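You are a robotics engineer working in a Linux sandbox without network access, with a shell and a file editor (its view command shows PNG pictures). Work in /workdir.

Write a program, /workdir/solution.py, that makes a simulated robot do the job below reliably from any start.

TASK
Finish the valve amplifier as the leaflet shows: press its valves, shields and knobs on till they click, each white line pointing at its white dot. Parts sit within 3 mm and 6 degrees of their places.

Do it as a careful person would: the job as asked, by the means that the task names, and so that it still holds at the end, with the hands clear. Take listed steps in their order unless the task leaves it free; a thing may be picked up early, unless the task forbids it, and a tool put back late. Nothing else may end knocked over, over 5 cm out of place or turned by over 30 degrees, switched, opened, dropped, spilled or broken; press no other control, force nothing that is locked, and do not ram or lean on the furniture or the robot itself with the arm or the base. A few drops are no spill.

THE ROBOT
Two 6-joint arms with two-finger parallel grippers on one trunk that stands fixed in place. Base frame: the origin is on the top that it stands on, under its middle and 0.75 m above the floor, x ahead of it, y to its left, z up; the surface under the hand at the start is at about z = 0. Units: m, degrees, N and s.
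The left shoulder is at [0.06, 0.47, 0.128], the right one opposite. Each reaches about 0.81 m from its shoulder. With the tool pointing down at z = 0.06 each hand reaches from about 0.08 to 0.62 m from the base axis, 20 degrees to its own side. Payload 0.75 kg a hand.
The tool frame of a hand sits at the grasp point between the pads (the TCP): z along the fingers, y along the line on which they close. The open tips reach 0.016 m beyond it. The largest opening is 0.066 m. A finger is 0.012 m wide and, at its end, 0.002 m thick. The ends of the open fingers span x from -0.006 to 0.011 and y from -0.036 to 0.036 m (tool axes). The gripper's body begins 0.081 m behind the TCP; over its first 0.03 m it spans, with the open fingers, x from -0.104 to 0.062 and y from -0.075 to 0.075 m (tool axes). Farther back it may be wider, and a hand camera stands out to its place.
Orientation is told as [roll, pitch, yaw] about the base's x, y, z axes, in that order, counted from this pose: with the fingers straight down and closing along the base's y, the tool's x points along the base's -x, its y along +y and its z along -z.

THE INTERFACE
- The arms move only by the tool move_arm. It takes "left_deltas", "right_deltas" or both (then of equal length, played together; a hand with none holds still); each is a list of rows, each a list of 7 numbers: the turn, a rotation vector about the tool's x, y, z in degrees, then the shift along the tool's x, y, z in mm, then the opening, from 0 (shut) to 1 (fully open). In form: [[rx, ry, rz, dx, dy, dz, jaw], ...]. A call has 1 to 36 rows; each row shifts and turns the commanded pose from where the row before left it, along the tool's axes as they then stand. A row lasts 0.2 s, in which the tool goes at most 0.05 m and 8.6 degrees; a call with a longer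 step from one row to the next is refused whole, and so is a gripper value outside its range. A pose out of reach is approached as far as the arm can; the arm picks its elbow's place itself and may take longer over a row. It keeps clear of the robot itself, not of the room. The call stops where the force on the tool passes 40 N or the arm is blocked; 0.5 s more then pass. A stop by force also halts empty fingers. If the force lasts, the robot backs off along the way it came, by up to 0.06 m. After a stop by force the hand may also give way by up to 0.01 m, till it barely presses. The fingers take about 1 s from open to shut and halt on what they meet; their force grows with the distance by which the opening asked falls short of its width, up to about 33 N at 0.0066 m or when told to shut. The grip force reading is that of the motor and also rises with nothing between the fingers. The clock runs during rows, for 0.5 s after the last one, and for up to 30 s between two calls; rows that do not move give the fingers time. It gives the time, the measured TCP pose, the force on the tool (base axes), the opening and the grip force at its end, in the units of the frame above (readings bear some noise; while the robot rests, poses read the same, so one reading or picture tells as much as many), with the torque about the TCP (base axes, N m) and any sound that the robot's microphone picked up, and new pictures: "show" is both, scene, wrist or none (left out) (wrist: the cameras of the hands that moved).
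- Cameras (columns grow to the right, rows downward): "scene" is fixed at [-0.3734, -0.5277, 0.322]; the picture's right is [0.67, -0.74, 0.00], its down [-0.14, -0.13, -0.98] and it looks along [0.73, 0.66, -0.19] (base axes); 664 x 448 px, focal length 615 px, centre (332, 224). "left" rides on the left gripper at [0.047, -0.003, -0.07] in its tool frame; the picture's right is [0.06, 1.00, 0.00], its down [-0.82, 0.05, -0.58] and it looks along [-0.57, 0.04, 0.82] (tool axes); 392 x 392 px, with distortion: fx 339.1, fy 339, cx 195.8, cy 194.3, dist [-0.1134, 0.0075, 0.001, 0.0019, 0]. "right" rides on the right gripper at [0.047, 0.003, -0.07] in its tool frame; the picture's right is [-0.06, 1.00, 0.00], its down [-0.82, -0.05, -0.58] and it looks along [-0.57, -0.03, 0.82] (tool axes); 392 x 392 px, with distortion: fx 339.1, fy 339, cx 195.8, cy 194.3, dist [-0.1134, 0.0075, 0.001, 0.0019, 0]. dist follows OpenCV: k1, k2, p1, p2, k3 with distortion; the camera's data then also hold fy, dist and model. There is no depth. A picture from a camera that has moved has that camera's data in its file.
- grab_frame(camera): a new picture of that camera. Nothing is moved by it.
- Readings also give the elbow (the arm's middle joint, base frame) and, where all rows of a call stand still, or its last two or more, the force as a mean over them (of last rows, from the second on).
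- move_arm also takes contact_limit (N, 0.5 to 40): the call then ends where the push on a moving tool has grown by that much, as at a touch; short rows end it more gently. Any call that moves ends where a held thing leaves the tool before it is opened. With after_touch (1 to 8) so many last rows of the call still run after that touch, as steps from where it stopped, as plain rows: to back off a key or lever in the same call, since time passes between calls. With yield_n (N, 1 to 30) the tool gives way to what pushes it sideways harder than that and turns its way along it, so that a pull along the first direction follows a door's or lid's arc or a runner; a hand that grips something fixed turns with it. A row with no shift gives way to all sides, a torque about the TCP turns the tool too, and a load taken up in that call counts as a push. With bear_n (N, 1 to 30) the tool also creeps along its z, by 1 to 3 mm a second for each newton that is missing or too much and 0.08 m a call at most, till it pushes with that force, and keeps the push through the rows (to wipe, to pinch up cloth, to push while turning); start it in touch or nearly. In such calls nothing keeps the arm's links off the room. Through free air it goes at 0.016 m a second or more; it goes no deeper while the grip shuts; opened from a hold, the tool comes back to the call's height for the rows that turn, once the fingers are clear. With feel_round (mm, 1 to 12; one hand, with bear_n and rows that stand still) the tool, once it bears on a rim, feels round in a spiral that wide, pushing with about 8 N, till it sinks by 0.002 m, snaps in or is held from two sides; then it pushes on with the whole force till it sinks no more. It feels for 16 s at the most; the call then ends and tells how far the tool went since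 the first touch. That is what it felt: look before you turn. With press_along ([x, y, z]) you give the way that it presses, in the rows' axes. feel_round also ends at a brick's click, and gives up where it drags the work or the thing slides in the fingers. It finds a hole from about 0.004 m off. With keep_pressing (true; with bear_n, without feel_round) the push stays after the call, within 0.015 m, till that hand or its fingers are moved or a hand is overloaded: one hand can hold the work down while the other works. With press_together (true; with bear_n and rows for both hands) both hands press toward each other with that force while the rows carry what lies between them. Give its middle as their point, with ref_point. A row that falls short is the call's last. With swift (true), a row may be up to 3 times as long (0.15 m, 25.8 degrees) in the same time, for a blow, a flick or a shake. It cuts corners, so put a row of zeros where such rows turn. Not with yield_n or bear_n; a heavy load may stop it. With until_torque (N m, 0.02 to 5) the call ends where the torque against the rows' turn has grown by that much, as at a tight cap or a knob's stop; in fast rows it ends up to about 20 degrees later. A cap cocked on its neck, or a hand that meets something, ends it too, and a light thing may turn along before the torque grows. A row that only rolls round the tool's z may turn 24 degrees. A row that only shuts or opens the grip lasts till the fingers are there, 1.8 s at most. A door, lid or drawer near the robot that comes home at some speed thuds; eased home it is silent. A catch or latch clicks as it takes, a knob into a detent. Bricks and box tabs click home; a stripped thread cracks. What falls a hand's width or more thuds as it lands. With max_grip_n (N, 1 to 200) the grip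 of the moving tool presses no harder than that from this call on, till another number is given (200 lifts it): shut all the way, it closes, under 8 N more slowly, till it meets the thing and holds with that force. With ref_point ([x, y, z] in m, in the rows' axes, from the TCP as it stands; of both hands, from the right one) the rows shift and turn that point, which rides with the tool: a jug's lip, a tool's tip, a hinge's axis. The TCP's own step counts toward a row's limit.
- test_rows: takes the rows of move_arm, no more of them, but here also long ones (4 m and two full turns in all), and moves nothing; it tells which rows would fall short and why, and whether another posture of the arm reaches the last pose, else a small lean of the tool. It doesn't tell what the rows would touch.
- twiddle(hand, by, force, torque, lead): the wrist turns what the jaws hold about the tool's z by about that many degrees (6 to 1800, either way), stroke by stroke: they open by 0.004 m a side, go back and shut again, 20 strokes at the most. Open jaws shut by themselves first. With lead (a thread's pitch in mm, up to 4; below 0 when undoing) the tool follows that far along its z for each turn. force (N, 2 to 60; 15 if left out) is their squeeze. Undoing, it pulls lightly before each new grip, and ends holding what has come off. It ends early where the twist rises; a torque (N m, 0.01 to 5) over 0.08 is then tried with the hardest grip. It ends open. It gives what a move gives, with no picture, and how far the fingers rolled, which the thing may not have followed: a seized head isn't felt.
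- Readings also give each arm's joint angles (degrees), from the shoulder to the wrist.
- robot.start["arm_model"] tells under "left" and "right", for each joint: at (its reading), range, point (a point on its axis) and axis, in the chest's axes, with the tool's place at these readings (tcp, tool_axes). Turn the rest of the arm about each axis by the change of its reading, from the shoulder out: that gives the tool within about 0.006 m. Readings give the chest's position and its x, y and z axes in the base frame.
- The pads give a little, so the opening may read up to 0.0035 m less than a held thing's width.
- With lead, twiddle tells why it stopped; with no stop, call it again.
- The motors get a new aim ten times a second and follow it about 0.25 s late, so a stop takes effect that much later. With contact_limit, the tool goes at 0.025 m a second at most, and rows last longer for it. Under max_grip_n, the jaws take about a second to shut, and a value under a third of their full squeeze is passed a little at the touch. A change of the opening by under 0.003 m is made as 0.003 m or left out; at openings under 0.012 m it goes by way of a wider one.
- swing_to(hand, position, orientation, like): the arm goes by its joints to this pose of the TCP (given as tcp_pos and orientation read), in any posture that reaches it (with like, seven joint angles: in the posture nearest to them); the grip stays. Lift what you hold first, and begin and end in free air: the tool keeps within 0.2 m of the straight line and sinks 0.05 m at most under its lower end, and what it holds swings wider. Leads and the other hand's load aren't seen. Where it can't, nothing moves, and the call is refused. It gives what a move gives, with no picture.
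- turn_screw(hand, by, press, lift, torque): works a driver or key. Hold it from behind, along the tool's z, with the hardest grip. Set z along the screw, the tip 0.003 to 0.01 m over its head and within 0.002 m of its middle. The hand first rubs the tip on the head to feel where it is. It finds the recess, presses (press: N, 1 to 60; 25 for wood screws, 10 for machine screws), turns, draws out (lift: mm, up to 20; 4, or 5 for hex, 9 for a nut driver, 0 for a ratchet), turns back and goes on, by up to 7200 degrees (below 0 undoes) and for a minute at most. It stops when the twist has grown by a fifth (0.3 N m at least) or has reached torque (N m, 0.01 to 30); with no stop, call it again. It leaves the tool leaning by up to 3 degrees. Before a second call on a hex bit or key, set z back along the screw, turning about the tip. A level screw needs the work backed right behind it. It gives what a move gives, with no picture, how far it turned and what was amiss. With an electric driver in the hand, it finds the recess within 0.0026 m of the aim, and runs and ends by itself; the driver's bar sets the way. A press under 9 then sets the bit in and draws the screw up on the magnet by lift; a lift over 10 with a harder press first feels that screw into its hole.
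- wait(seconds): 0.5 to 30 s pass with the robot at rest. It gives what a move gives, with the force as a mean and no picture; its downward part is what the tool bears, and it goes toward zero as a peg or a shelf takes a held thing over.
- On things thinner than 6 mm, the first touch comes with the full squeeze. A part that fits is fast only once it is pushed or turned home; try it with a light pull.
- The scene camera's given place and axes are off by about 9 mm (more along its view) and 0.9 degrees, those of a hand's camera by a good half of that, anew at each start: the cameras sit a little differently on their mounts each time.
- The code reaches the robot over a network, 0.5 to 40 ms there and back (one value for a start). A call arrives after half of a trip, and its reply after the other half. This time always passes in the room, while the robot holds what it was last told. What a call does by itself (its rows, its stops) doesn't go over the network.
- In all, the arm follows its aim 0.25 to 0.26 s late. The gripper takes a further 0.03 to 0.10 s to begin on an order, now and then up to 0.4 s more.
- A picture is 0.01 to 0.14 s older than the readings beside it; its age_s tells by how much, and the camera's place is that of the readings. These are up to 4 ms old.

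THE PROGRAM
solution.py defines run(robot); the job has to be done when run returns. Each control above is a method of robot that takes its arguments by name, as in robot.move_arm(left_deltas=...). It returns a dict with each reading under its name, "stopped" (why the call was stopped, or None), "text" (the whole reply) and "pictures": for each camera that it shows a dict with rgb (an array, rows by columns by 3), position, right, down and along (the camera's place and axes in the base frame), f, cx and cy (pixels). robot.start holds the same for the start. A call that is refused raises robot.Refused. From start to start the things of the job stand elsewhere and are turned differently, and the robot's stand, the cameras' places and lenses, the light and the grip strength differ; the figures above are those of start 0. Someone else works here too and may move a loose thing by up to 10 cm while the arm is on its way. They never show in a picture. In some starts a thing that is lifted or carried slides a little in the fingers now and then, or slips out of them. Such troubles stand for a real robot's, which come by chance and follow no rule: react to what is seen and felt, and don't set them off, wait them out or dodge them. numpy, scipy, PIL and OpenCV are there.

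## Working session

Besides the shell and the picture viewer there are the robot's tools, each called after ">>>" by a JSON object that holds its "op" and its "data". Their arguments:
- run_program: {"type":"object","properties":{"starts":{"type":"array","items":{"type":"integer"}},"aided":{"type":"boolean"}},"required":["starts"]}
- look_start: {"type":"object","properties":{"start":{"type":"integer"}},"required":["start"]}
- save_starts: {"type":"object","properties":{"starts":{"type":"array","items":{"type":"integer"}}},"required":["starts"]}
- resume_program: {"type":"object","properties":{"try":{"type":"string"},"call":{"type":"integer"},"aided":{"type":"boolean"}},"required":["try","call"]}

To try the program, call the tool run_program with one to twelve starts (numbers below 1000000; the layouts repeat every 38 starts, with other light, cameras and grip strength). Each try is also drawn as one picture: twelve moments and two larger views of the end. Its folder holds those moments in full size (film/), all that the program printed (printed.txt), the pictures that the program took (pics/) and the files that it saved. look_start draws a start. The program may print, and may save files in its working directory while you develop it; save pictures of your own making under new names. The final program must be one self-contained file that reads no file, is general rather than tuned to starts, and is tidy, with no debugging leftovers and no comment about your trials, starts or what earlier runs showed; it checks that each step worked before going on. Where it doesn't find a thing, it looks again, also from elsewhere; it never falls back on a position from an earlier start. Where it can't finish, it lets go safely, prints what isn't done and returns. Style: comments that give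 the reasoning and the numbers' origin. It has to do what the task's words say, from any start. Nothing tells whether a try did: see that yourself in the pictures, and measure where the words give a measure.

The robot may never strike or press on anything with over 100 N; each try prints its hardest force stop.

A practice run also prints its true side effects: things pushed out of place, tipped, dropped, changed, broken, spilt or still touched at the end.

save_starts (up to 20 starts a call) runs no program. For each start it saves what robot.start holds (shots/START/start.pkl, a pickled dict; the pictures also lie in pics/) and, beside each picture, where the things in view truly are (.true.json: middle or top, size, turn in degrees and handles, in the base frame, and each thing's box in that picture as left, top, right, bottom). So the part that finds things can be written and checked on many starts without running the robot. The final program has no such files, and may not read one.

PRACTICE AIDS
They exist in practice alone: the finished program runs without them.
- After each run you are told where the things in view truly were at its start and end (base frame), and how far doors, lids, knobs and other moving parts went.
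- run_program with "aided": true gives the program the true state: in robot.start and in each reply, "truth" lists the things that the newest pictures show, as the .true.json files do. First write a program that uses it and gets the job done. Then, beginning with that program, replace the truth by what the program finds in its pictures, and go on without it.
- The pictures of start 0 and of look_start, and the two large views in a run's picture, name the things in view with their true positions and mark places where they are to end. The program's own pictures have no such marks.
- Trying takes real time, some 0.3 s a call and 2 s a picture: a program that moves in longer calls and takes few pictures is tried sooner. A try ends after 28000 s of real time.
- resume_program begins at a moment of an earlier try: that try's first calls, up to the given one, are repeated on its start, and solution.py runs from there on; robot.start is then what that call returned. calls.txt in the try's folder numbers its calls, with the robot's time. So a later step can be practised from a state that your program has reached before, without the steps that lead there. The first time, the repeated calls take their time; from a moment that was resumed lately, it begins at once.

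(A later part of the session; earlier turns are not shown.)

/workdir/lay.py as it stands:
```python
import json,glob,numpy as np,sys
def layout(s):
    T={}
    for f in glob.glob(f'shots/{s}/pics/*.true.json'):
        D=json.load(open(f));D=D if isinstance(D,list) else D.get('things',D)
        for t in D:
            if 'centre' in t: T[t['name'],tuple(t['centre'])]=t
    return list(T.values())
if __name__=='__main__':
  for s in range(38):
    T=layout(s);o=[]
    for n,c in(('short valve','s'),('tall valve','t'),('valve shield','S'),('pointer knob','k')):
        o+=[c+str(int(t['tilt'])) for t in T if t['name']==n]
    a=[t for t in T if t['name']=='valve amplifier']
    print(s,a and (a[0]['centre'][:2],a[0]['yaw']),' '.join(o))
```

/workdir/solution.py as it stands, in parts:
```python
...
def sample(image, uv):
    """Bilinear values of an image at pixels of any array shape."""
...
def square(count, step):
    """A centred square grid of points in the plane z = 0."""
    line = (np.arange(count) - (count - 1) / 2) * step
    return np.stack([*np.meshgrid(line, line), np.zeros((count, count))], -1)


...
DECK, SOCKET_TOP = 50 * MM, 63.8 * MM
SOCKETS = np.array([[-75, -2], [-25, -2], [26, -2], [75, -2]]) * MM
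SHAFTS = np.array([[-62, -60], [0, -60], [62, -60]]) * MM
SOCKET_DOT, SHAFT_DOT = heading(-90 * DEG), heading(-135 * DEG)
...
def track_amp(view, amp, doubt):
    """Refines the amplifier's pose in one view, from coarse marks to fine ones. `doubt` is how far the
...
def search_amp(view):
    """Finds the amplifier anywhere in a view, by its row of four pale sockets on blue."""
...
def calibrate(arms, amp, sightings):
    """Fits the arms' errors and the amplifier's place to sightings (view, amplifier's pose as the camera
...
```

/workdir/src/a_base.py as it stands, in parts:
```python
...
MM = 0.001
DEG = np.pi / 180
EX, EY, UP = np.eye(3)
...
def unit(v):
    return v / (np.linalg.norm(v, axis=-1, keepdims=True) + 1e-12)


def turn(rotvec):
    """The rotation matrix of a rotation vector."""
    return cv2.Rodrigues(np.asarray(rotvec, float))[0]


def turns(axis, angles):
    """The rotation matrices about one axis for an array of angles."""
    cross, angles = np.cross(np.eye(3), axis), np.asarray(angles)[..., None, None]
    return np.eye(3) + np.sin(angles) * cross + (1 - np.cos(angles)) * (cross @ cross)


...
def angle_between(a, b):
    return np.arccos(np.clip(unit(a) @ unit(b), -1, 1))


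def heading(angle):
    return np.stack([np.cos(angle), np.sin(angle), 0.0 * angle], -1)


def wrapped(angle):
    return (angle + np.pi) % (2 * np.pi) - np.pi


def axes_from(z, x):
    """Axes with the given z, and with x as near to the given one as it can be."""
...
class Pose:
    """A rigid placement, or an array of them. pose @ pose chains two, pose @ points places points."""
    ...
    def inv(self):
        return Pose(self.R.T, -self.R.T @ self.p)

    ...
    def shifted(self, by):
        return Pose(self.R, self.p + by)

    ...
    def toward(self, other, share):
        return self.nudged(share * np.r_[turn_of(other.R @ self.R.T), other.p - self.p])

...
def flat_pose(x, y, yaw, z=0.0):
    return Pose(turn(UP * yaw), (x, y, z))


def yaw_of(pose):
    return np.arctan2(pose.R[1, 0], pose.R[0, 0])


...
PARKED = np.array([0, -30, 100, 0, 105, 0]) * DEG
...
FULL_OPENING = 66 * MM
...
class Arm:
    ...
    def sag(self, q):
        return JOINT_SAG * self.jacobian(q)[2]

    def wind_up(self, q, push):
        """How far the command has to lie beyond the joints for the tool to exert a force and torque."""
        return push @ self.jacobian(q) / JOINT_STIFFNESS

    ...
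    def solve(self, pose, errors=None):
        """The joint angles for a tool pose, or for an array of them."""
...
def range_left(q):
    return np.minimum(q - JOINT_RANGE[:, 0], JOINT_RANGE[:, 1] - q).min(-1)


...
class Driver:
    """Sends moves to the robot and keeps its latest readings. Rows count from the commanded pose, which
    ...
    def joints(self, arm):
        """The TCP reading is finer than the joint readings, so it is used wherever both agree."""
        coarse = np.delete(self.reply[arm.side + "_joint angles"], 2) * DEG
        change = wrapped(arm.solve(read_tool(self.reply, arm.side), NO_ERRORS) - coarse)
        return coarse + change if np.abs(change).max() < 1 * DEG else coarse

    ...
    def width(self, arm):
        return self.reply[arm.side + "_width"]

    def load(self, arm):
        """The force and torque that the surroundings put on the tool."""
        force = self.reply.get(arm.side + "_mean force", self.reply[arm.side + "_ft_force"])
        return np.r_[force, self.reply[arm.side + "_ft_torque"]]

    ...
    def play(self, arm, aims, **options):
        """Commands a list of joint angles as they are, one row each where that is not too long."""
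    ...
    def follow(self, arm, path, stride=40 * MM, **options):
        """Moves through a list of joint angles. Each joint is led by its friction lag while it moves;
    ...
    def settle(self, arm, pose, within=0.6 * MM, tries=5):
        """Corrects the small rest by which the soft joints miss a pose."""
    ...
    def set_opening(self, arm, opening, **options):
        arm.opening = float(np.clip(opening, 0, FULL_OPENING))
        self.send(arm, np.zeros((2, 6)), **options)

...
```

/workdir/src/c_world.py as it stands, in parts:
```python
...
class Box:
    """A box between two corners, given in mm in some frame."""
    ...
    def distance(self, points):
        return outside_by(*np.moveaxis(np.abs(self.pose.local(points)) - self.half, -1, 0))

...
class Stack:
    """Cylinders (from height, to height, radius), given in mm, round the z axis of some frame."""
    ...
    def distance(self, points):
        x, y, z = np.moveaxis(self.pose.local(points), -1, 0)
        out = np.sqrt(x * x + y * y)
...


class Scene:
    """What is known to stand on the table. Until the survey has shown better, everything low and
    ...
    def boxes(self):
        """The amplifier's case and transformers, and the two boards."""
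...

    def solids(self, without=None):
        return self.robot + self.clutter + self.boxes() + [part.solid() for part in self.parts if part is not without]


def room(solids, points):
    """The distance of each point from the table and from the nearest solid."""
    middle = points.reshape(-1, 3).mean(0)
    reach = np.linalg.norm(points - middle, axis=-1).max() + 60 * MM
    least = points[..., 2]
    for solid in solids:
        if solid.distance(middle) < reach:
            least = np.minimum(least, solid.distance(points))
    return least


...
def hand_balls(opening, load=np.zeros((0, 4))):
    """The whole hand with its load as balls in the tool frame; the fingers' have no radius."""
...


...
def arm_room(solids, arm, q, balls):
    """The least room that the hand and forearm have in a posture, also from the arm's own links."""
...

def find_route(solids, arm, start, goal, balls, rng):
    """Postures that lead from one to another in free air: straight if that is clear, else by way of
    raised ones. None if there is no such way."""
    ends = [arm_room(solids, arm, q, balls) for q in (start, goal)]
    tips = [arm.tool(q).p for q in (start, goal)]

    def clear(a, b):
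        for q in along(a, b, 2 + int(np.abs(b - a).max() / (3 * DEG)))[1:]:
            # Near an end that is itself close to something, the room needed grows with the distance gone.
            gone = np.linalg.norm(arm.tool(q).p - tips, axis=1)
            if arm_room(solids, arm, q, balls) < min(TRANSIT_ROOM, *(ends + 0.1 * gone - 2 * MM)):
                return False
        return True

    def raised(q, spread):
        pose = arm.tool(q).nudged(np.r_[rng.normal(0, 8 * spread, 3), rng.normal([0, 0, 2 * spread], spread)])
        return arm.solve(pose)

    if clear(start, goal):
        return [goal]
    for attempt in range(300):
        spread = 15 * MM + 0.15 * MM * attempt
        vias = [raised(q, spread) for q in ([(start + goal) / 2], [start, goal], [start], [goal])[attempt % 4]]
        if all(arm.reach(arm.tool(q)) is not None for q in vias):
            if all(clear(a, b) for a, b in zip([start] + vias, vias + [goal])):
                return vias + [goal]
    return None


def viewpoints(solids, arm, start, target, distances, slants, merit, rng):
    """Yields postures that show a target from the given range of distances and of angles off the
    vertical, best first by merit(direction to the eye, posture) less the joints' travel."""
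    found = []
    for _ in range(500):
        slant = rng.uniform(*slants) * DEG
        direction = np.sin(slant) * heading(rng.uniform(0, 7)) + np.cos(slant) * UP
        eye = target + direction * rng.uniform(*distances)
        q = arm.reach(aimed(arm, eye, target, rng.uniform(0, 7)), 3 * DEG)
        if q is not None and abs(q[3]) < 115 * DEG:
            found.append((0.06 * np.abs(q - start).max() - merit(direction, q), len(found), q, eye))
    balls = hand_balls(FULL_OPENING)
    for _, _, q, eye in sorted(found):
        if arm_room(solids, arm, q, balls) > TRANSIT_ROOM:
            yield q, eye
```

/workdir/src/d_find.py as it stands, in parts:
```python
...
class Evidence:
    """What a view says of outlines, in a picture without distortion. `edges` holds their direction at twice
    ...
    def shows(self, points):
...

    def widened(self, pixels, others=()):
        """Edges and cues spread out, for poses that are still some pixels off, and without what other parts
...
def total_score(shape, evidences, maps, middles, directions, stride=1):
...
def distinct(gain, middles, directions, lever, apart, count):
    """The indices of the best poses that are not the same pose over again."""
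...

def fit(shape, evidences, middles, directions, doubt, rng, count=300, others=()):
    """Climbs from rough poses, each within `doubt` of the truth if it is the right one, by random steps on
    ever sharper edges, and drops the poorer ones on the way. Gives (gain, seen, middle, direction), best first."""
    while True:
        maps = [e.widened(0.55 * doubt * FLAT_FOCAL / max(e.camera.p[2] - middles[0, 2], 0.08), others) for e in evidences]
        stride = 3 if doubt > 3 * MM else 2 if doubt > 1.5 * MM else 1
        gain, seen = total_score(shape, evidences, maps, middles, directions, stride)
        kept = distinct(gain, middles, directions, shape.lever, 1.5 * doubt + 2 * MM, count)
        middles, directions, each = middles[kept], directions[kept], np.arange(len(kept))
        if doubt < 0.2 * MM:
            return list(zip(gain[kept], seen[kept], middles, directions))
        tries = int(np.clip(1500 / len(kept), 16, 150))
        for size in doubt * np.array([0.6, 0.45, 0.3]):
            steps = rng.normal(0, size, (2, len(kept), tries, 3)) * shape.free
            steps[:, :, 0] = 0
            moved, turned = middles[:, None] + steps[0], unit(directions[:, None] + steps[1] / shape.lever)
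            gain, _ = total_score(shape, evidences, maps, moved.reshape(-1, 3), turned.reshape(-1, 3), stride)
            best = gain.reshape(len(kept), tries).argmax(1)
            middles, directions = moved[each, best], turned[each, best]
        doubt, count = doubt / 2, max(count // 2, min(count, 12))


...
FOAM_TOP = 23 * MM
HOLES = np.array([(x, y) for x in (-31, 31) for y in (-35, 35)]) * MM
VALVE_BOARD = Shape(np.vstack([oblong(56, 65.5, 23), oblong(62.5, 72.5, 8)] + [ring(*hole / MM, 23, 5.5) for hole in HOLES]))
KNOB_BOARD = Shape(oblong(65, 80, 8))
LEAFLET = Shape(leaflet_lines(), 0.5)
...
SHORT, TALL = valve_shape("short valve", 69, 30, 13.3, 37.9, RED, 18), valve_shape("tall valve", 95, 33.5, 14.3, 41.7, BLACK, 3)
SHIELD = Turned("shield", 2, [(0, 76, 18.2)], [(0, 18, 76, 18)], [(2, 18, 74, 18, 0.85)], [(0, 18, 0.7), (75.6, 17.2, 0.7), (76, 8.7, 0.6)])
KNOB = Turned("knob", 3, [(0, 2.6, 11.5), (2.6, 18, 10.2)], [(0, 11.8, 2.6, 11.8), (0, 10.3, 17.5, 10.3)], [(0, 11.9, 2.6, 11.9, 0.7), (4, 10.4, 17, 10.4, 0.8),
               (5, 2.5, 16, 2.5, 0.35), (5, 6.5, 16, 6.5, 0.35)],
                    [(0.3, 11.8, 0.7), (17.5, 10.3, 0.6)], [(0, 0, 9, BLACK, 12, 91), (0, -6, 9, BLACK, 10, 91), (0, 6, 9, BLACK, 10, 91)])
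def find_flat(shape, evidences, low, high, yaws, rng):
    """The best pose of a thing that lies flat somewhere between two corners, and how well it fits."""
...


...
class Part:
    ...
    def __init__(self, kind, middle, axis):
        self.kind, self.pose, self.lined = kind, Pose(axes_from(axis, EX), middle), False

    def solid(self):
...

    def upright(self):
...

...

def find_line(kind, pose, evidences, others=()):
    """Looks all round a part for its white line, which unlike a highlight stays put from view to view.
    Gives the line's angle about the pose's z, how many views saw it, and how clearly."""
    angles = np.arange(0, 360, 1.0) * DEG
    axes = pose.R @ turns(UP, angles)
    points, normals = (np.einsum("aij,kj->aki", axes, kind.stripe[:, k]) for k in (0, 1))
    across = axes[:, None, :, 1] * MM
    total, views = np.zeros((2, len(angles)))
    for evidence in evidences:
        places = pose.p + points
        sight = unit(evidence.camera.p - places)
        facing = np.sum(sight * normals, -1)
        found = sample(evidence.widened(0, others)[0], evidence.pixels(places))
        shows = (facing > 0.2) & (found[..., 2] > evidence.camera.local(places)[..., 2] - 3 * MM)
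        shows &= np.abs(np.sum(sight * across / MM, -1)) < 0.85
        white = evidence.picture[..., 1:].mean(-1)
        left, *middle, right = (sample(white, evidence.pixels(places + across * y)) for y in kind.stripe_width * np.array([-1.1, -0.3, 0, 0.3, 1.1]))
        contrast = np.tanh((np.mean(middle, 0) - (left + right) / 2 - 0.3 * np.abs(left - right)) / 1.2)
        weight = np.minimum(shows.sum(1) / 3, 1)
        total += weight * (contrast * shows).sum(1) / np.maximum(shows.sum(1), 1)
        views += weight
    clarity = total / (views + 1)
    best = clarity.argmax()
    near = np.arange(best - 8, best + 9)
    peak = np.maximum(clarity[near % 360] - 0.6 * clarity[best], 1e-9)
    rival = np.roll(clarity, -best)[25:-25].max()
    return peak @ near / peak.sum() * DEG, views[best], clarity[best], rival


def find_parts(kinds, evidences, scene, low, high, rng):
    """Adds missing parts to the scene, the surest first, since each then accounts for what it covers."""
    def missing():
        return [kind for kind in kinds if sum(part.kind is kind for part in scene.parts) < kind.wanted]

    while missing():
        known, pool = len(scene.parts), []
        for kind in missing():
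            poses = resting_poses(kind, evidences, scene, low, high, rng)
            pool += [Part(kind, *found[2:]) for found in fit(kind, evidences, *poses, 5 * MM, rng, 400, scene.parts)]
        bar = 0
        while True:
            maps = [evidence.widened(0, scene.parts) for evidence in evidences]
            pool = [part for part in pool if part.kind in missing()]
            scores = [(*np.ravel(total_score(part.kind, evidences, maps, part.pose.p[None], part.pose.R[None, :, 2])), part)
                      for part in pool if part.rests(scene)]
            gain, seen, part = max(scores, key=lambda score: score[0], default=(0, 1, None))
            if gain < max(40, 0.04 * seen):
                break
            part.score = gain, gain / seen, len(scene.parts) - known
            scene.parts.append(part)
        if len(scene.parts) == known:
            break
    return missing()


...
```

```bash
cd /workdir; python3 - <<'E'
import re
def sub(f,a,b,n=1):
    s=open(f).read();assert s.count(a)>=1,(f,a);open(f,'w').write(s.replace(a,b) if n==0 else s.replace(a,b,n))
# ---- world
sub('src/c_world.py','''def room(solids, points):
    """The distance of each point from the table and from the nearest solid."""
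    middle = points.reshape(-1, 3).mean(0)
    reach = np.linalg.norm(points - middle, axis=-1).max() + 60 * MM
''','''def room(solids, points, ample=60 * MM):
    """The distance of each point from the table and from the nearest solid, true up to what is ample."""
    middle = points.reshape(-1, 3).mean(0)
    reach = np.linalg.norm(points - middle, axis=-1).max() + ample
''')
sub('src/c_world.py','''def find_route(''','''def arm_solids(arm, q):
    """An arm as the other one has to avoid it."""
    elbow, wrist, tool = arm.links(q, arm.errors)
    links = [Stack(Pose(axes_from(b - a, EX), a), [(-45, 345, 45)]) for a, b in ((arm.shoulder, elbow), (elbow, wrist))]
    return links + [Box(tool, (-45, -62, -80), (65, 62, 18)), Box(tool, (-130, -80, -245), (65, 80, -65))]


def find_route(''')
# ---- find
sub('src/d_find.py','''def fit(shape, evidences, middles, directions, doubt, rng, count=300, others=()):''','''def fit(shape, evidences, middles, directions, doubt, rng, count=300, others=(), penalty=lambda *poses: 0):''')
sub('src/d_find.py','''max(e.camera.p[2] - middles[0, 2], 0.08), others) for e in evidences]''','''max(e.camera.p[2] - middles[0, 2], 0.08), others) for e in evidences]''')
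sub('src/d_find.py','''        kept = distinct(gain, middles''','''        gain -= penalty(middles, directions)
        kept = distinct(gain, middles''')
sub('src/d_find.py','''            gain, _ = total_score(shape, evidences, maps, moved.reshape(-1, 3), turned.reshape(-1, 3), stride)
''','''            poses = moved.reshape(-1, 3), turned.reshape(-1, 3)
            gain = total_score(shape, evidences, maps, *poses, stride)[0] - penalty(*poses)
''')
sub('src/d_find.py','''        self.kind, self.pose, self.lined = kind, Pose(axes_from(axis, EX), middle), False
''','''        self.kind, self.pose = kind, Pose(axes_from(axis, EX), middle)
        self.examined = self.lined = self.fitted = False
''')
sub('src/d_find.py','''def find_line(kind''','''def aligned(kind, pose, evidence, reach, others=()):
    """The pose shifted across the line of sight so that it suits one view best, and how well it then does."""
    for step, pixels in ((reach / 8, 1), (reach / 40, 0)):
        middles = pose.p + square(17, step).reshape(-1, 3) @ axes_from(pose.p - evidence.camera.p, EX).T
        directions = np.tile(pose.R[:, 2], (len(middles), 1))
        gain, seen = total_score(kind, [evidence], [evidence.widened(pixels, others)], middles, directions)
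        best = np.argmax(gain - np.linalg.norm(middles - pose.p, axis=1) / MM)
        pose = Pose(pose.R, middles[best])
    return pose, gain[best] / (seen[best] + 30)


def find_line(kind''')
sub('src/d_find.py','''        places = pose.p + points
''','''        places = aligned(kind, pose, evidence, 1.5 * MM, others)[0].p + points
''')
E
cat > src/e_plan.py <<'E'


# --------------------------------------------------------------------------- how to hold a part and where to put it

ROLLS = np.arange(0, 360, 15) * DEG
PAD_MIDDLE = 2 * MM
MOVE_COST = 3.0


def grip_poses(grips):
    """The tool's pose in the part's frame for grips (height on the axis that is pinched, how far beyond the
    TCP that is, the tool's angle from the axis, its roll about the axis, the fingers' gap before they shut)."""
    height, beyond, pitch, roll, _ = np.moveaxis(grips, -1, 0)
    R = turns(UP, roll) @ turns(EY, pitch + np.pi)
    return Pose(R, height[..., None] * UP - PAD_MIDDLE * R[..., 0] - beyond[..., None] * R[..., 2])


def grip_width(kind, grips):
    return 2 * MM * kind.body[np.minimum(np.searchsorted(kind.body[:, 1], grips[..., 0] / MM), len(kind.body) - 1), 2]


def grip_opening(kind, grips):
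    return grip_width(kind, grips) + 2 * grips[..., 4]


def hand_points(tools, openings):
    """The centres of the hand's balls for an array of tool poses and openings, and their radii."""
    shut, spread = hand_balls(0), hand_balls(1) - hand_balls(0)
    local = shut[:, :3] + openings[..., None, None] * spread[:, :3]
    return local @ np.swapaxes(tools.R, -1, -2) + tools.p[..., None, :], shut[:, 3]


def holding_cost(kind, grips):
    """How poor grips are in themselves: infinite where the hand would be in the part's way."""
    height, beyond, pitch, _, gap = np.moveaxis(grips, -1, 0)
    points, radii = hand_points(grip_poses(grips), grip_width(kind, grips))
    free = (Stack(Pose(), kind.body).distance(points) - radii * 1.15).min(-1) > -1.8 * MM
    low, high, price = np.transpose(kind.holds) * [[MM], [MM], [1]]
    held = height[..., None] + kind.length / 2
    cost = np.where((held >= low - 1e-6) & (held <= high + 1e-6), price, np.inf).min(-1)
    # Near the tips the pads are narrow, and a part that lies across them is held by little.
    cost = cost + np.sin(pitch) ** 2 * (np.maximum(beyond - 4 * MM, 0) / (5 * MM)) ** 2 + cramped(gap)
    return np.where(free & (beyond > -6 * MM) & (beyond < 13 * MM) & (gap < 10 * MM), cost, np.inf)


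def cramped(clearance):
    return (np.maximum(5 * MM - clearance, 0) / (2.5 * MM)) ** 2


def way_out(tools):
    """The way up that doesn't take the fingers toward what lies between them."""
    closing = tools.R[..., 1]
    return unit(UP - closing[..., 2:] * closing)


def reach_cost(arm, tools, rise):
    """How awkward an array of tool poses are for an arm to get into and to rise out of."""
    q, high = arm.solve(tools), arm.solve(tools.shifted(way_out(tools) * rise))
    spare = np.minimum(range_left(q), range_left(high))
    tilt = np.arccos(-tools.R[..., 2, 2].clip(-1, 1))
    # A stretched arm is imprecise, and so is one that works at the end of a joint's range.
    cost = (tilt / (38 * DEG)) ** 2 + (np.maximum(42 * DEG - q[..., 2], 0) / (14 * DEG)) ** 2
    cost += (np.maximum(9 * DEG - spare, 0) / (6 * DEG)) ** 2
    cost += (np.maximum(np.abs(q[..., 3]) - 90 * DEG, 0) / (30 * DEG)) ** 2
    return np.where((spare > 2 * DEG) & (tilt < 70 * DEG) & (np.abs(q - high).max(-1) < 40 * DEG), cost, np.inf)


def hand_room(solids, tools, openings):
    """The room that the hand has in a list of poses, and a little way out of them."""
    points, radii = hand_points(tools, openings)
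    points, body = np.stack([points, points + way_out(tools)[:, None] * 22 * MM]), radii > 0
    return np.minimum(room(solids, points[..., ~body, :], 5 * MM).min(axis=(0, 2)),
                      (room(solids, points[..., body, :], 40 * MM) - radii[body]).min(axis=(0, 2)))


class Place:
    """Somewhere to take a part from or to put it. `entry` is how far it has to be lowered after it first
    meets something; `onward` is, for each roll about its axis, the cost of what would be left to do."""

    def __init__(self, pose, entry=0.0, final=False):
        self.pose, self.entry, self.final = pose, entry, final
        self.onward = np.zeros(len(ROLLS))

    def rolled(self):
        return self.pose @ Pose(turns(UP, ROLLS), np.zeros((len(ROLLS), 3)))

    def costs(self, arms, solids, tools, openings):
        """The cost of an array of tool poses for each arm, and the room that they have."""
        cost = np.array([reach_cost(arm, tools, self.entry + 25 * MM) for arm in arms])
        usable = cost.min(0) < np.inf
        clearance = np.full(usable.shape, -np.inf)
        if usable.any():
            clearance[usable] = hand_room(solids, tools[usable], np.broadcast_to(openings, usable.shape)[usable])
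        return cost * (1.3 if self.final else 1) + cramped(clearance), clearance


Plan = namedtuple("Plan", "cost room part arm grip place")


def grip_grid(kind):
    """A kind's usable grips, by rolls and all else, and what each costs in itself."""
    heights = [h for low, high, _ in kind.holds for h in np.linspace(low, high, 1 + int((high - low) / 11))]
    grips = np.array([(h * MM - kind.length / 2, beyond * MM, pitch * DEG, 0, 4 * MM) for h in heights
                      for beyond in (2, 9) for pitch in range(-130, 131, 10)])
    cost = holding_cost(kind, grips)
    return grips[cost < np.inf] + ROLLS[:, None, None] * np.eye(5)[3], cost[cost < np.inf]


def plan_move(arms, solids, part, goal, stops, rng, now=True):
    """The first move of the cheapest way to bring a part to its goal, if need be with stops where it is put
    down and taken anew, or by the other hand. Unless `now`, it only goes as far as a stop."""
    kind, here = part.kind, Place(part.pose, 25 * MM)
    grips, holding = grip_grid(kind)
    tools, openings = grip_poses(grips), grip_opening(kind, grips)

    def table(place):
        """Costs by the part's roll at the place, by arm, and by grip."""
        cost = place.costs(arms, solids, place.pose @ tools, openings)[0]
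        return np.array([np.roll(cost, -k, axis=1) for k in range(len(ROLLS))])

    def unseen(grips, place):
        """In the last move the hand's camera should face a valve's white line."""
        return (place.final and kind in VALVES) * 0.5 * (1 + np.cos(grips[..., 3]))

    places = [goal] + stops
    tables = [table(place) + unseen(grips, place) for place in places]
    for stop in stops:
        stop.onward = np.full(len(ROLLS), np.inf)
    for _ in range(3):
        ahead = np.min([(costs + place.onward[:, None, None, None]).min(0) for place, costs in zip(places, tables)], 0)
        for stop, costs in zip(stops, tables[1:]):
            stop.onward = (costs + ahead + holding).min(axis=(1, 2, 3)) + MOVE_COST

    # Only a part that stands upright keeps its roll when the fingers shut.
    direct = now and (kind is SHIELD or (part.lined and part.upright()))
    first, options = table(here)[0] + holding, []
    for place, costs in list(zip(places, tables))[0 if direct else 1:]:
        total = first + costs + place.onward[:, None, None, None]
        for side, arm in enumerate(arms):
            roll, *index = np.unravel_index(total[:, side].argmin(), total[:, side].shape)
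            options.append((total[:, side].min(), len(options), arm, grips[tuple(index)], place, roll))

    def polished(cost, _, arm, grip, place, roll):
        """Tight spots lie between the grid's steps."""
        for size in (1, 1, 0.7, 0.5, 0.3):
            tried = grip + rng.normal(0, size, (120, 5)) * [3 * MM, 3 * MM, 6 * DEG, 7 * DEG, 1.5 * MM]
            tried[0] = grip
            held, opened = grip_poses(tried), grip_opening(kind, tried)
            taking, room_here = here.costs([arm], solids, part.pose @ held, opened)
            putting, room_there = place.costs([arm], solids, place.rolled()[roll] @ held, opened)
            total = taking[0] + putting[0] + holding_cost(kind, tried) + unseen(tried, place) + place.onward[roll]
            best = total.argmin()
            grip = tried[best]
        return Plan(total[best], min(room_here[best], room_there[best], grip[4]), part, arm, grip, place)

    plans = [polished(*option) for option in sorted(options)[:4] if option[0] < np.inf]
    return min(plans, key=lambda plan: plan.cost, default=Plan(np.inf, -np.inf, part, None, None, None))


def goal_place(amp, kind, index):
    """A valve's base sits on its socket, a shield on the deck, a knob 1.3 mm above it."""
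    if kind is KNOB:
        xy, foot, line, entry = SHAFTS[index], DECK + 1.3 * MM, SHAFT_DOT, 12.5 * MM
    elif kind is SHIELD:
        xy, foot, line, entry = SOCKETS[index], DECK - 0.7 * MM, EX, 70 * MM
    else:
        xy, foot, line, entry = SOCKETS[index], SOCKET_TOP - 13 * MM, SOCKET_DOT, 13 * MM
    goal = Place(amp @ Pose(axes_from(UP, line), np.r_[xy, foot + kind.length / 2]), entry, final=True)
    if kind is not SHIELD:
        goal.onward[1:] = np.inf
    return goal


def free_holes(scene, part):
    """A valve can stand only in a hole of its board."""
    if not scene.valve_board:
        return []
    others = [other.solid() for other in scene.parts if other is not part]
    poses = [scene.valve_board @ Pose(p=np.r_[hole, FOAM_TOP - 13 * MM + part.kind.length / 2]) for hole in HOLES]
    return [Place(pose, 13 * MM) for pose in poses if room(others, pose @ part.kind.skin).min() > 4 * MM]


def level_places(scene, part, standing, bare, rng, count=7):
    """Free places where a part can stand, on the table or the knobs' board, or lie on the table."""
    kind, solids, places = part.kind, scene.solids(part), []
    for _ in range(400):
        axis = UP if standing else heading(rng.uniform(0, 7))
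        floor = rng.choice([0, 8 * MM]) if standing else 0
        middle = np.r_[rng.uniform([0.14, -0.33], [0.46, 0.33]) + scene.amp.p[:2] * [0, 1], floor]
        # All round it the ground is level and nothing stands near.
        around = middle + heading(ROLLS) * (kind.radius + 8 * MM)
        around = np.vstack([around + (axis - axis * UP) * kind.length * end for end in (-0.5, 0, 0.5)])
        level = np.abs(room(solids, around + UP * 12 * MM) - 12 * MM).max() < 0.5 * MM
        if level and (floor or bare(around)):
            places.append(Place(Pose(axes_from(axis, EX), middle + UP * (kind.length / 2 if standing else kind.radius))))
        if len(places) == count:
            break
    return places


VALVES = SHORT, TALL
SHORT.holds, TALL.holds = [(34, 56, 0), (16, 27, 0.5), (4, 9, 6)], [(44, 80, 0), (17, 30, 0.5), (4, 9, 6)]
SHIELD.holds, KNOB.holds = [(20, 64, 0)], [(8, 12, 0)]
E
sed -i '1s/.*/from collections import namedtuple\n\nimport cv2/' src/a_base.py
cat > src/f_job.py <<'E'


# --------------------------------------------------------------------------- the job

# The leaflet's steps. Of the two shields the inner one goes first, while it has room on one side.
STEPS = [(SHORT, 0), (SHORT, 1), (TALL, 2), (TALL, 3), (SHIELD, 1), (SHIELD, 0), (KNOB, 0), (KNOB, 1), (KNOB, 2)]
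# A spigot or a shaft finds its hole from 1.5 mm off, so tries 2 mm apart leave no gap.
SEARCH = [0 * EX] + [heading(k * 60 * DEG) * 2 * MM for k in (0, 2, 4, 1, 3, 5)] + [
    heading(k * 30 * DEG) * 3.8 * MM for k in range(12)]
PRESS_FORCES = (14, 18, 22, 26, 30, 33, 36)


class Setback(Exception):
    """A step didn't work."""


class Missing(Setback):
    """Something is no longer where it was."""


class Job:
    def __init__(self, robot):
        self.driver = Driver(robot)
        self.arms = list(self.driver.arms.values())
        self.scene = Scene(self.arms)
        self.rng = np.random.default_rng(0)
        self.overview = []
        # The arm at work, the part in its hand and that part's pose in the tool frame.
        self.arm, self.part, self.held = self.arms[0], None, None

    # ------------------------------------------------------------------ moving

    def obstacles(self, arm):
        other, = (other for other in self.arms if other is not arm)
        return self.scene.solids(self.part) + arm_solids(other, self.driver.joints(other))

    def balls(self, arm):
        if self.part is None or arm is not self.arm:
            return hand_balls(arm.opening)
        return hand_balls(arm.opening, np.c_[self.held @ self.part.kind.skin[::3], self.part.kind.skin[::3, 0] * 0])

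    def go(self, arm, q):
        """Moves through free air; False if there is no way."""
        route = find_route(self.obstacles(arm), arm, self.driver.joints(arm), q, self.balls(arm), self.rng)
        if route and not self.driver.follow(arm, route):
            raise Setback("the arm was stopped")
        return bool(route)

    def use(self, arm):
        """The arms take turns, so the other one gets out of the way."""
        if arm is not self.arm:
            self.go(self.arm, PARKED)
            self.arm = arm

    def slide(self, tool):
        """Moves in a straight line. Gives how far the tool has come to rest from its goal."""
        start = self.driver.tool(self.arm)
        count = int(start.gap(tool)[0] / (12 * MM)) + 1
        self.driver.follow(self.arm, [self.arm.solve(start.toward(tool, (k + 1) / count)) for k in range(count)])
        return self.driver.tool(self.arm).p - tool.p

    def clear_of(self, tool, least):
        """The lowest pose on the way out of a tool pose in which the hand is in free air."""
        solids, balls, best = self.obstacles(self.arm), self.balls(self.arm), (-np.inf, tool)
        for rise in least + np.arange(0, 90, 10) * MM:
            pose = tool.shifted(way_out(tool) * rise)
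            q = self.arm.reach(pose, DEG)
            if q is None:
                break
            best = max(best, (min(arm_room(solids, self.arm, q, balls), 14 * MM), pose), key=lambda option: option[0])
        return best[1]

    def approach(self, tool, least):
        above = self.clear_of(tool, least)
        if not self.go(self.arm, self.arm.solve(above)):
            raise Setback("there is no way there")

    def withdraw(self, least=20 * MM):
        self.slide(self.clear_of(self.driver.tool(self.arm), least))

    # ------------------------------------------------------------------ looking

    def evidence(self, view):
        return Evidence(view, self.scene.boxes())

    def view_of(self, arm, target, distances, slants, merit):
        """Takes a picture from the best viewpoint that the arm can get to, if there is any."""
        options = viewpoints(self.obstacles(arm), arm, self.driver.joints(arm), target, distances, slants, merit, self.rng)
        for _, q in zip(range(6), options):
            if self.go(arm, q):
                return self.driver.look(arm)
        return None

    def find_amp(self):
        """Looks down on one part of the table after another."""
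        for x, y in ((0.3, 0.05), (0.3, 0.2), (0.3, -0.1), (0.38, 0.1), (0.22, 0.0), (0.3, -0.25), (0.3, 0.35)) * 2:
            self.use(self.arms[int(y < 0)])
            view = self.view_of(self.arm, np.array([x, y, DECK]), (0.28, 0.36), (0, 25), lambda u, q: u[2])
            amp = view and search_amp(view)
            if amp:
                return flat_pose(*amp.p[:2], yaw_of(amp))
        raise Missing("the amplifier is not to be seen")

    def calibrate_arms(self):
        """Each arm looks at the amplifier from postures as different as may be."""
        amp, sightings = self.find_amp(), []
        for arm in sorted(self.arms, key=lambda arm: arm is not self.arm):
            self.use(arm)
            postures = []

            def novelty(direction, q):
                changes = [np.linalg.norm((q - other) * [2, 2, 1.5, 1, 1.3, 0.6]) for other in postures]
                return min(changes, default=direction[2]) - (q[2] < 30 * DEG)

            for _ in range(16):
                view = self.view_of(arm, amp @ np.array([0, -30 * MM, DECK]), (0.17, 0.3), (0, 38), novelty)
                if not view:
                    continue
                postures.append(view.q)
                seen, marks, _ = track_amp(view, amp, 20 * MM)
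                if len(marks) < 12:
                    seen, marks, _ = track_amp(view, search_amp(view) or amp, 3 * MM)
                if len(marks) >= 12:
                    sightings.append((view, view.camera.inv() @ seen))
                    amp, misses = calibrate(self.arms, amp, sightings)
                    if sum(view.arm is arm and miss < 1.5 * MM for (view, _), miss in zip(sightings, misses)) >= 9:
                        break
        self.scene.amp = amp

    def sweep(self, arm, targets):
        """Four views of each target, from sides as different as may be."""
        self.use(arm)
        evidences = []
        for target in targets:
            sides = []
            for _ in range(4):
                view = self.view_of(arm, target, (0.28, 0.34), (0, 35),
                                    lambda u, q: min((angle_between(u, side) for side in sides), default=4 * u[2]))
                if view:
                    sides.append(view.camera.p - target)
                    evidences.append(view)
        return evidences

    def survey(self):
        """Finds the boards, the leaflet and all parts that are still loose."""
        scene, rng, y = self.scene, self.rng, self.scene.amp.p[1]
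        scene.parts = [part for part in scene.parts if part.fitted]
        scene.valve_board = scene.knob_board = scene.leaflet = None
        views = []
        for arm in sorted(self.arms, key=lambda arm: arm is not self.arm):
            sign = np.sign(arm.shoulder[1])
            views += self.sweep(arm, [np.array([x, y + sign * out, 20 * MM])
                                      for x, out in ((0.2, 0.17), (0.4, 0.17), (0.42, 0.35), (0.2, 0.35))])
        evidences = [self.evidence(view) for view in views]
        scene.valve_board = find_flat(VALVE_BOARD, evidences, (0.12, y + 0.1), (0.48, y + 0.4), (0, np.pi), rng)[0]
        scene.knob_board = find_flat(KNOB_BOARD, evidences, (0.12, y - 0.4), (0.48, y - 0.1), (0, np.pi), rng)[0]
        scene.leaflet = find_flat(LEAFLET, evidences, (0.48, y - 0.22), (0.68, y + 0.22), (-2, -1.15), rng)[0]
        self.overview = [self.evidence(view) for view in views]
        scene.clutter = []
        left, right = ([e for e in self.overview if e.view.arm is arm] for arm in self.arms)
        find_parts(VALVES, left, scene, (0.08, y + 0.05), (0.54, y + 0.45), rng)
        find_parts((SHIELD, KNOB), right, scene, (0.08, y - 0.42), (0.54, y - 0.05), rng)
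        scene.fence()

    def bare(self, points):
        """Whether the table at these points has its own colour, so that nothing lies there."""
        tints = []
        for evidence in self.overview:
            tint = evidence.picture - evidence.picture.mean(-1, keepdims=True)
            tint = np.linalg.norm(sample(tint, evidence.pixels(points)) - np.median(tint[::8, ::8], (0, 1)), axis=-1)
            tints.append(np.where(evidence.shows(points), tint, np.nan))
        shown = np.isfinite(tints).sum(0)
        return np.all((shown >= 2) & (2 * np.sum(np.array(tints) < 0.25, 0) > shown))

    def examine(self, part):
        """Close views tell just how a part lies, which end is its top and where its white line is."""
        kind, others = part.kind, [other for other in self.scene.parts if other is not part]
        screens = self.scene.boxes() + [other.solid() for other in others]
        axis, start = part.pose.R[:, 2], self.rng.uniform(0, 7)
        if part.upright():
            wishes = [heading(start + k * 90 * DEG) * 0.7 + UP * 0.7 for k in (0, 1, 2, 3, 0.5, 1.5, 2.5, 3.5)]
        else:
            ends, across = unit(axis - axis * UP), unit(np.cross(axis, UP))
            wishes = [ends + UP * 0.6, across + UP * 2, -ends + UP * 0.6, -across + UP * 2] * 2
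        self.use(self.arms[int(part.pose.p[1] < 0)])
        evidences = []
        for count, wish in enumerate(wishes, 1):
            def merit(direction, q):
                sight = room(screens, part.pose.p + direction * np.arange(20, 140, 10)[:, None] * MM).min()
                return 3 * direction @ unit(wish) + 100 * min(sight - 8 * MM, 0)

            view = self.view_of(self.arm, part.pose.p, (0.15, 0.22), (10, 62), merit)
            evidences += [self.evidence(view)] if view else []
            if count >= 4 and len(evidences) >= 2 and refit(part, evidences, others, self.rng):
                break
        if len(evidences) < 2 or part.quality < 0.02:
            raise Missing(f"a {kind.name} is not where it was")
        part.examined = True

    def look_at_held(self):
        """Measures the part in the hand. Gives the picture."""
        view = self.driver.look(self.arm)
        if view.width < 5 * MM:
            raise Missing(f"a {self.part.kind.name} has slipped out")
        return view

    # ------------------------------------------------------------------ handling

    def take(self, part, grip):
        driver, arm, kind = self.driver, self.arm, part.kind
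        driver.set_opening(arm, grip_opening(kind, grip))
        self.approach(part.pose @ grip_poses(grip), 25 * MM)
        others = [other for other in self.scene.parts if other is not part]
        pose, quality = aligned(kind, part.pose, self.evidence(driver.look(arm)), 3 * MM, others)
        self.note("pre", part, pose, quality)
        tool = pose @ grip_poses(grip)
        driver.settle(arm, tool.shifted(way_out(tool) * ((driver.tool(arm).p - tool.p) @ way_out(tool))), 1 * MM, 2)
        part.examined = False
        for height in (12 * MM, 0):
            if self.slide(tool.shifted(way_out(tool) * height)) @ way_out(tool) > 4 * MM:
                raise Setback(f"the fingers met something beside a {kind.name}")
        driver.settle(arm, tool, 0.8 * MM, 2)
        driver.set_opening(arm, 0)
        if abs(driver.width(arm) + 1.5 * MM - grip_width(kind, grip)) > 4 * MM:
            driver.set_opening(arm, grip_opening(kind, grip))
            raise Setback(f"the fingers missed a {kind.name}")
        # The pads draw the part into their middle.
        held = driver.tool(arm).inv() @ pose
        self.part, self.held = part, Pose(axes_from(held.R[:, 2] * [1, 0, 1], held.R[:, 0]), held.p * [1, 0, 1])
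        self.withdraw(25 * MM)
        self.look_at_held()

    def lower(self, pose, entry):
        """Lowers the part into or onto something. Where it stays behind it has met a rim, and is tried anew
        a little to one side."""
        def tool(height, offset):
            return pose.shifted(UP * height + offset) @ self.held.inv()

        height = entry + 4 * MM
        for offset in SEARCH:
            self.driver.settle(self.arm, tool(height, offset))
            while True:
                aim = max(height - 9 * MM, 0)
                height = aim + self.slide(tool(aim, offset))[2]
                self.note("low", aim, height, offset)
                if height < 5 * MM:
                    return
                if height > aim + 3 * MM:
                    break
            height += 3 * MM if height > entry - 2.5 * MM or entry > 20 * MM else entry + 3 * MM - height
            self.slide(tool(height, offset))
        raise Setback(f"a {self.part.kind.name} doesn't go in")

    def lean(self, force):
        """Pushes straight down from where the tool is."""
        arm, q = self.arm, self.driver.joints(self.arm)
        self.driver.play(arm, [q + arm.sag(q) + arm.trim + arm.wind_up(q, np.r_[-UP * force, 0, 0, 0])] * 4)

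    def press(self):
        """Pushes ever harder till the part clicks."""
        for force in PRESS_FORCES:
            if "snap" not in self.driver.heard:
                self.lean(force)
                self.note("press", force)
        return "snap" in self.driver.heard

    def put(self, place, opening):
        driver, arm, part = self.driver, self.arm, self.part
        costs, _ = place.costs([arm], self.scene.solids(part), place.rolled() @ self.held.inv(), opening)
        pose = place.rolled()[np.argmin(costs[0] + place.onward)]
        self.approach(pose @ self.held.inv(), place.entry + 8 * MM)
        self.slide(pose.shifted(UP * (place.entry + 8 * MM)) @ self.held.inv())
        view = self.look_at_held()
        if place.final:
            amp, marks, _ = track_amp(view, self.scene.amp, 3 * MM)
            self.note("amp", amp, marks, pose)
        driver.heard = ""
        if place.entry:
            self.lower(pose, place.entry)
        else:
            driver.settle(arm, pose.shifted(UP * 5 * MM) @ self.held.inv())
            self.slide(pose.shifted(UP * -1.5 * MM) @ self.held.inv())
        if place.final:
            part.fitted = self.press()
        # Let go under load, the soft arm would jump.
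        self.lean(0)
        part.pose, part.lined, self.part = pose, False, None
        driver.set_opening(arm, opening)
        self.withdraw()

    # ------------------------------------------------------------------ deciding

    def plan(self, part, goal, now=True):
        """Stops are weighed only if the way without them is poor."""
        scene, stops, plans = self.scene, [], []
        for level in range(3):
            if level == 1:
                stops = free_holes(scene, part) if part.kind in VALVES else level_places(scene, part, True, self.bare, self.rng)
            elif level == 2:
                stops += level_places(scene, part, False, self.bare, self.rng)
            plan = plan_move(self.arms, scene.solids(part), part, goal, stops, self.rng, now)
            if plan.cost < 5.5 + level * 4:
                break
        return plan

    def advance(self, kind, index):
        """Makes one move toward fitting a part."""
        goal, plans = goal_place(self.scene.amp, kind, index), []
        loose = [part for part in self.scene.parts if part.kind is kind and not part.fitted]
        if not loose:
            raise Missing(f"no {kind.name} is to be seen")
        for part in sorted(loose, key=lambda part: -part.pose.R[2, 2]):
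            if not part.examined:
                self.examine(part)
            plans.append(self.plan(part, goal))
            if plans[-1].room > 2 * MM:
                break
        plan = min(plans, key=lambda plan: plan.cost)
        self.note("plan", plan)
        if plan.room < -4 * MM:
            raise Setback(f"the hand can't get at a {kind.name}")
        self.use(plan.arm)
        self.take(plan.part, plan.grip)
        self.put(plan.place, grip_opening(kind, plan.grip))
        self.driver.set_opening(self.arm, FULL_OPENING)
        return plan.part.fitted

    def note(self, *things):
        pass

    def work(self):
        for arm in self.arms:
            self.go(arm, PARKED)
        self.calibrate_arms()
        self.survey()
        for kind, index in STEPS:
            for _ in range(5):
                if self.advance(kind, index):
                    break
        self.go(self.arm, PARKED)


def run(robot):
    Job(robot).work()
E
python3 - <<'E'
def sub(f,a,b,n=1):
    s=open(f).read();assert s.count(a)>=1,(f,a);open(f,'w').write(s.replace(a,b,n))
sub('/workdir/src/c_world.py','yield q, eye','yield q')
sub('/workdir/src/c_world.py','''len(found), q, eye))''','''len(found), q))''')
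sub('/workdir/src/c_world.py','''for _, _, q, eye in''','''for _, _, q in''')
sub('/workdir/src/c_world.py','''    def solids(self''','''    def fence(self):
        """Beyond the surveyed part of the table, other things count as standing everywhere."""
        self.clutter = [Box(Pose(), (640, -900, 0), (900, 900, 900))]
        for sign in (1, -1):
            edge = max([sign * self.amp.p[1] + 0.46] + [sign * part.pose.p[1] + 0.07 for part in self.parts]) / MM
            near, far = sorted([sign * edge, sign * 1000])
            self.clutter += [Box(Pose(), (-900, near, 0), (900, far, 80)), Box(Pose(), (430, near, 0), (900, far, 300))]

    def solids(self''')
sub('/workdir/src/d_find.py','''def find_parts(''','''def refit(part, evidences, others, rng):
    """Fits a part anew, either way round, and looks for its line. True if the views leave no doubt."""
    kind, fits = part.kind, []
    for sign in (1, -1):
        middles = part.pose.p + rng.normal(0, 3 * MM, (300, 3))
        directions = unit(sign * part.pose.R[:, 2] + rng.normal(0, 3 * MM / kind.lever, (300, 3)))
        fits.append(fit(kind, evidences, middles, directions, 2.5 * MM, rng, 12, others)[0])
    (gain, seen, middle, axis), (second, *_) = sorted(fits, key=lambda found: -found[0])
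    # What nearly stands does stand: at a slant it would fall.
    part.pose, part.quality = Pose(axes_from(UP if axis[2] > np.cos(6 * DEG) else axis, EX), middle), gain / (seen + 100)
    part.margin, part.line = gain - second, None
    if kind is SHIELD or not part.upright():
        return gain - second > 40
    angle, views, clarity, rival = part.line = find_line(kind, part.pose, evidences, others)
    part.pose, part.lined = part.pose @ Pose(turn(UP * angle)), clarity > 0.12 + rival
    return part.lined


def find_parts(''')
E
cat > x_dev.py <<'E'


import pickle,time,traceback
np.set_printoptions(precision=2,suppress=True,linewidth=200)
NAMES={'short valve':'short valve','tall valve':'tall valve','shield':'valve shield','knob':'pointer knob'}
class Dev(Job):
    def __init__(s,robot):
        super().__init__(robot);s.V=[];s.L=[];s.T={};s.G=None;s.tag='cal';s.t0=time.process_time();s.truth=[]
        look=s.driver.look
        def mylook(arm):
            v=look(arm);v.n=len(s.V);s.truth=s.driver.reply.get('truth',[])
            for t in s.truth:
                if t['name']=='valve amplifier': s.T['amp']=t
            s.V.append(dict(side=v.arm.side,q=v.q,width=v.width,tag=s.tag,truth=[t for t in s.truth if t['name'] in NAMES.values()],part=s.part and s.part.kind.name,held=s.part and (s.held.R,s.held.p),
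                 parts=[(p.kind.name,p.pose.R,p.pose.p) for p in s.scene.parts],
                 pic=dict(jpg=cv2.imencode('.png',v.rgb.astype(np.uint8))[1],f=v.focal[0],fy=v.focal[1],cx=v.centre[0],cy=v.centre[1],dist=v.dist)))
            return v
        s.driver.look=mylook
    def P(s,*a): print('%4.0f %3d'%(s.driver.reply['clock'],len(s.V)),*a,flush=True)
    def cmp(s,kind,pose,line=True):
        T=[t for t in s.truth if t['name']==NAMES[kind.name]]
        if not T or s.G is None: return ''
        t=min(T,key=lambda t:np.linalg.norm(s.G@np.array(t['centre'])-pose.p));o='err%s tilt %.0f/%d'%(((pose.p-s.G@np.array(t['centre']))/MM).round(1),np.arccos(pose.R[2,2].clip(-1,1))/DEG,t['tilt'])
        if line and t['tilt']<15 and kind is not SHIELD: o+=' yaw %.1f'%(wrapped(yaw_of(pose)-yaw_of(s.G)-(t['yaw']-(135 if kind is KNOB else 90))*DEG)/DEG)
        return o
    def calibrate_arms(s):
        super().calibrate_arms();t=s.T.get('amp');s.P('cal',s.scene.amp.p,'cpu %.0f'%(time.process_time()-s.t0))
        if t: s.G=s.scene.amp@flat_pose(*t['centre'][:2],t['yaw']*DEG).inv()
    def survey(s):
        s.tag='survey';super().survey();s.P('survey',' '.join('%s%.0f'%(p.kind.name[:3],np.arccos(p.pose.R[2,2].clip(-1,1))/DEG) for p in s.scene.parts),'cpu %.0f'%(time.process_time()-s.t0))
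    def examine(s,part):
        s.tag='examine';n=len(s.V)
        try: super().examine(part)
        finally: s.P('examine',part.kind.name,(part.pose.p/MM).round(),'n',len(s.V)-n,'q %.2f flip %.0f'%(getattr(part,'quality',0),getattr(part,'margin',0)),getattr(part,'line',None) and np.array(part.line[1:]),s.cmp(part.kind,part.pose))
    def look_at_held(s):
        s.tag='held';v=super().look_at_held();s.P('  held w%.1f'%(v.width/MM),s.cmp(s.part.kind,v.tool@s.held),getattr(s,'info',''));return v
    def take(s,part,grip):
        s.tag='pre';super().take(part,grip)
    def put(s,place,opening):
        part=s.part;s.acc=[]
        try: super().put(place,opening)
        finally: s.P('  ',' '.join(s.acc))
        s.tag='after';s.driver.look(s.arm);s.P('  put',s.cmp(part.kind,part.pose,place.final),'FITTED' if part.fitted else 'NOT FITTED' if place.final else '')
    def note(s,w,*a):
        if w=='plan':
            p=a[0];g=p.grip
            s.P('plan',p.part.kind.name,'NONE' if g is None else '%s c%.1f r%.1f h%.0f b%.0f p%.0f roll%.0f g%.1f > %s %s'%(p.arm.side,p.cost,p.room/MM,(g[0]+p.part.kind.length/2)/MM,g[1]/MM,g[2]/DEG,g[3]/DEG,g[4]/MM,'GOAL' if p.place.final else 'UP' if p.place.pose.R[2,2]>.9 else 'LIE',(p.place.pose.p/MM).round()),'cpu %.0f'%(time.process_time()-s.t0))
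        elif w=='pre': s.P('  pre shift',(a[1].p-a[0].pose.p)/MM,'q %.2f'%a[2])
        elif w=='low': s.acc.append('%.0f:%.1f'%(a[0]/MM,a[1]/MM))
        elif w=='press': s.acc.append('F%d:%.0fN'%(a[0],s.driver.load(s.arm)[2]))
        elif w=='amp': s.P('  amp',len(a[1]),(a[0]@s.scene.amp.local(a[2].p)-a[2].p)/MM)
        else: s.P(w,*a)
    def dump(s):
        sc=s.scene;f=lambda p:p and (p.R,p.p)
        pickle.dump(dict(arms={a.side:dict(a.__dict__,command=None,nominal_mount=f(a.nominal_mount)) for a in s.arms},amp=f(sc.amp),G=f(s.G),V=s.V,flats=[f(p) for p in(sc.valve_board,sc.knob_board,sc.leaflet)]),open('log.pkl','wb'))
def run(robot):
    j=Dev(robot)
    try: j.work()
    except Exception: j.P(traceback.format_exc()[-700:])
    j.dump();j.P('END fitted',sum(p.fitted for p in j.scene.parts),'cpu %.0f'%(time.process_time()-j.t0))
E
echo 'cat src/*.py x_dev.py > solution.py; python3 -c "import solution"' > mk.sh; sh mk.sh
```

```text
(no output)
```

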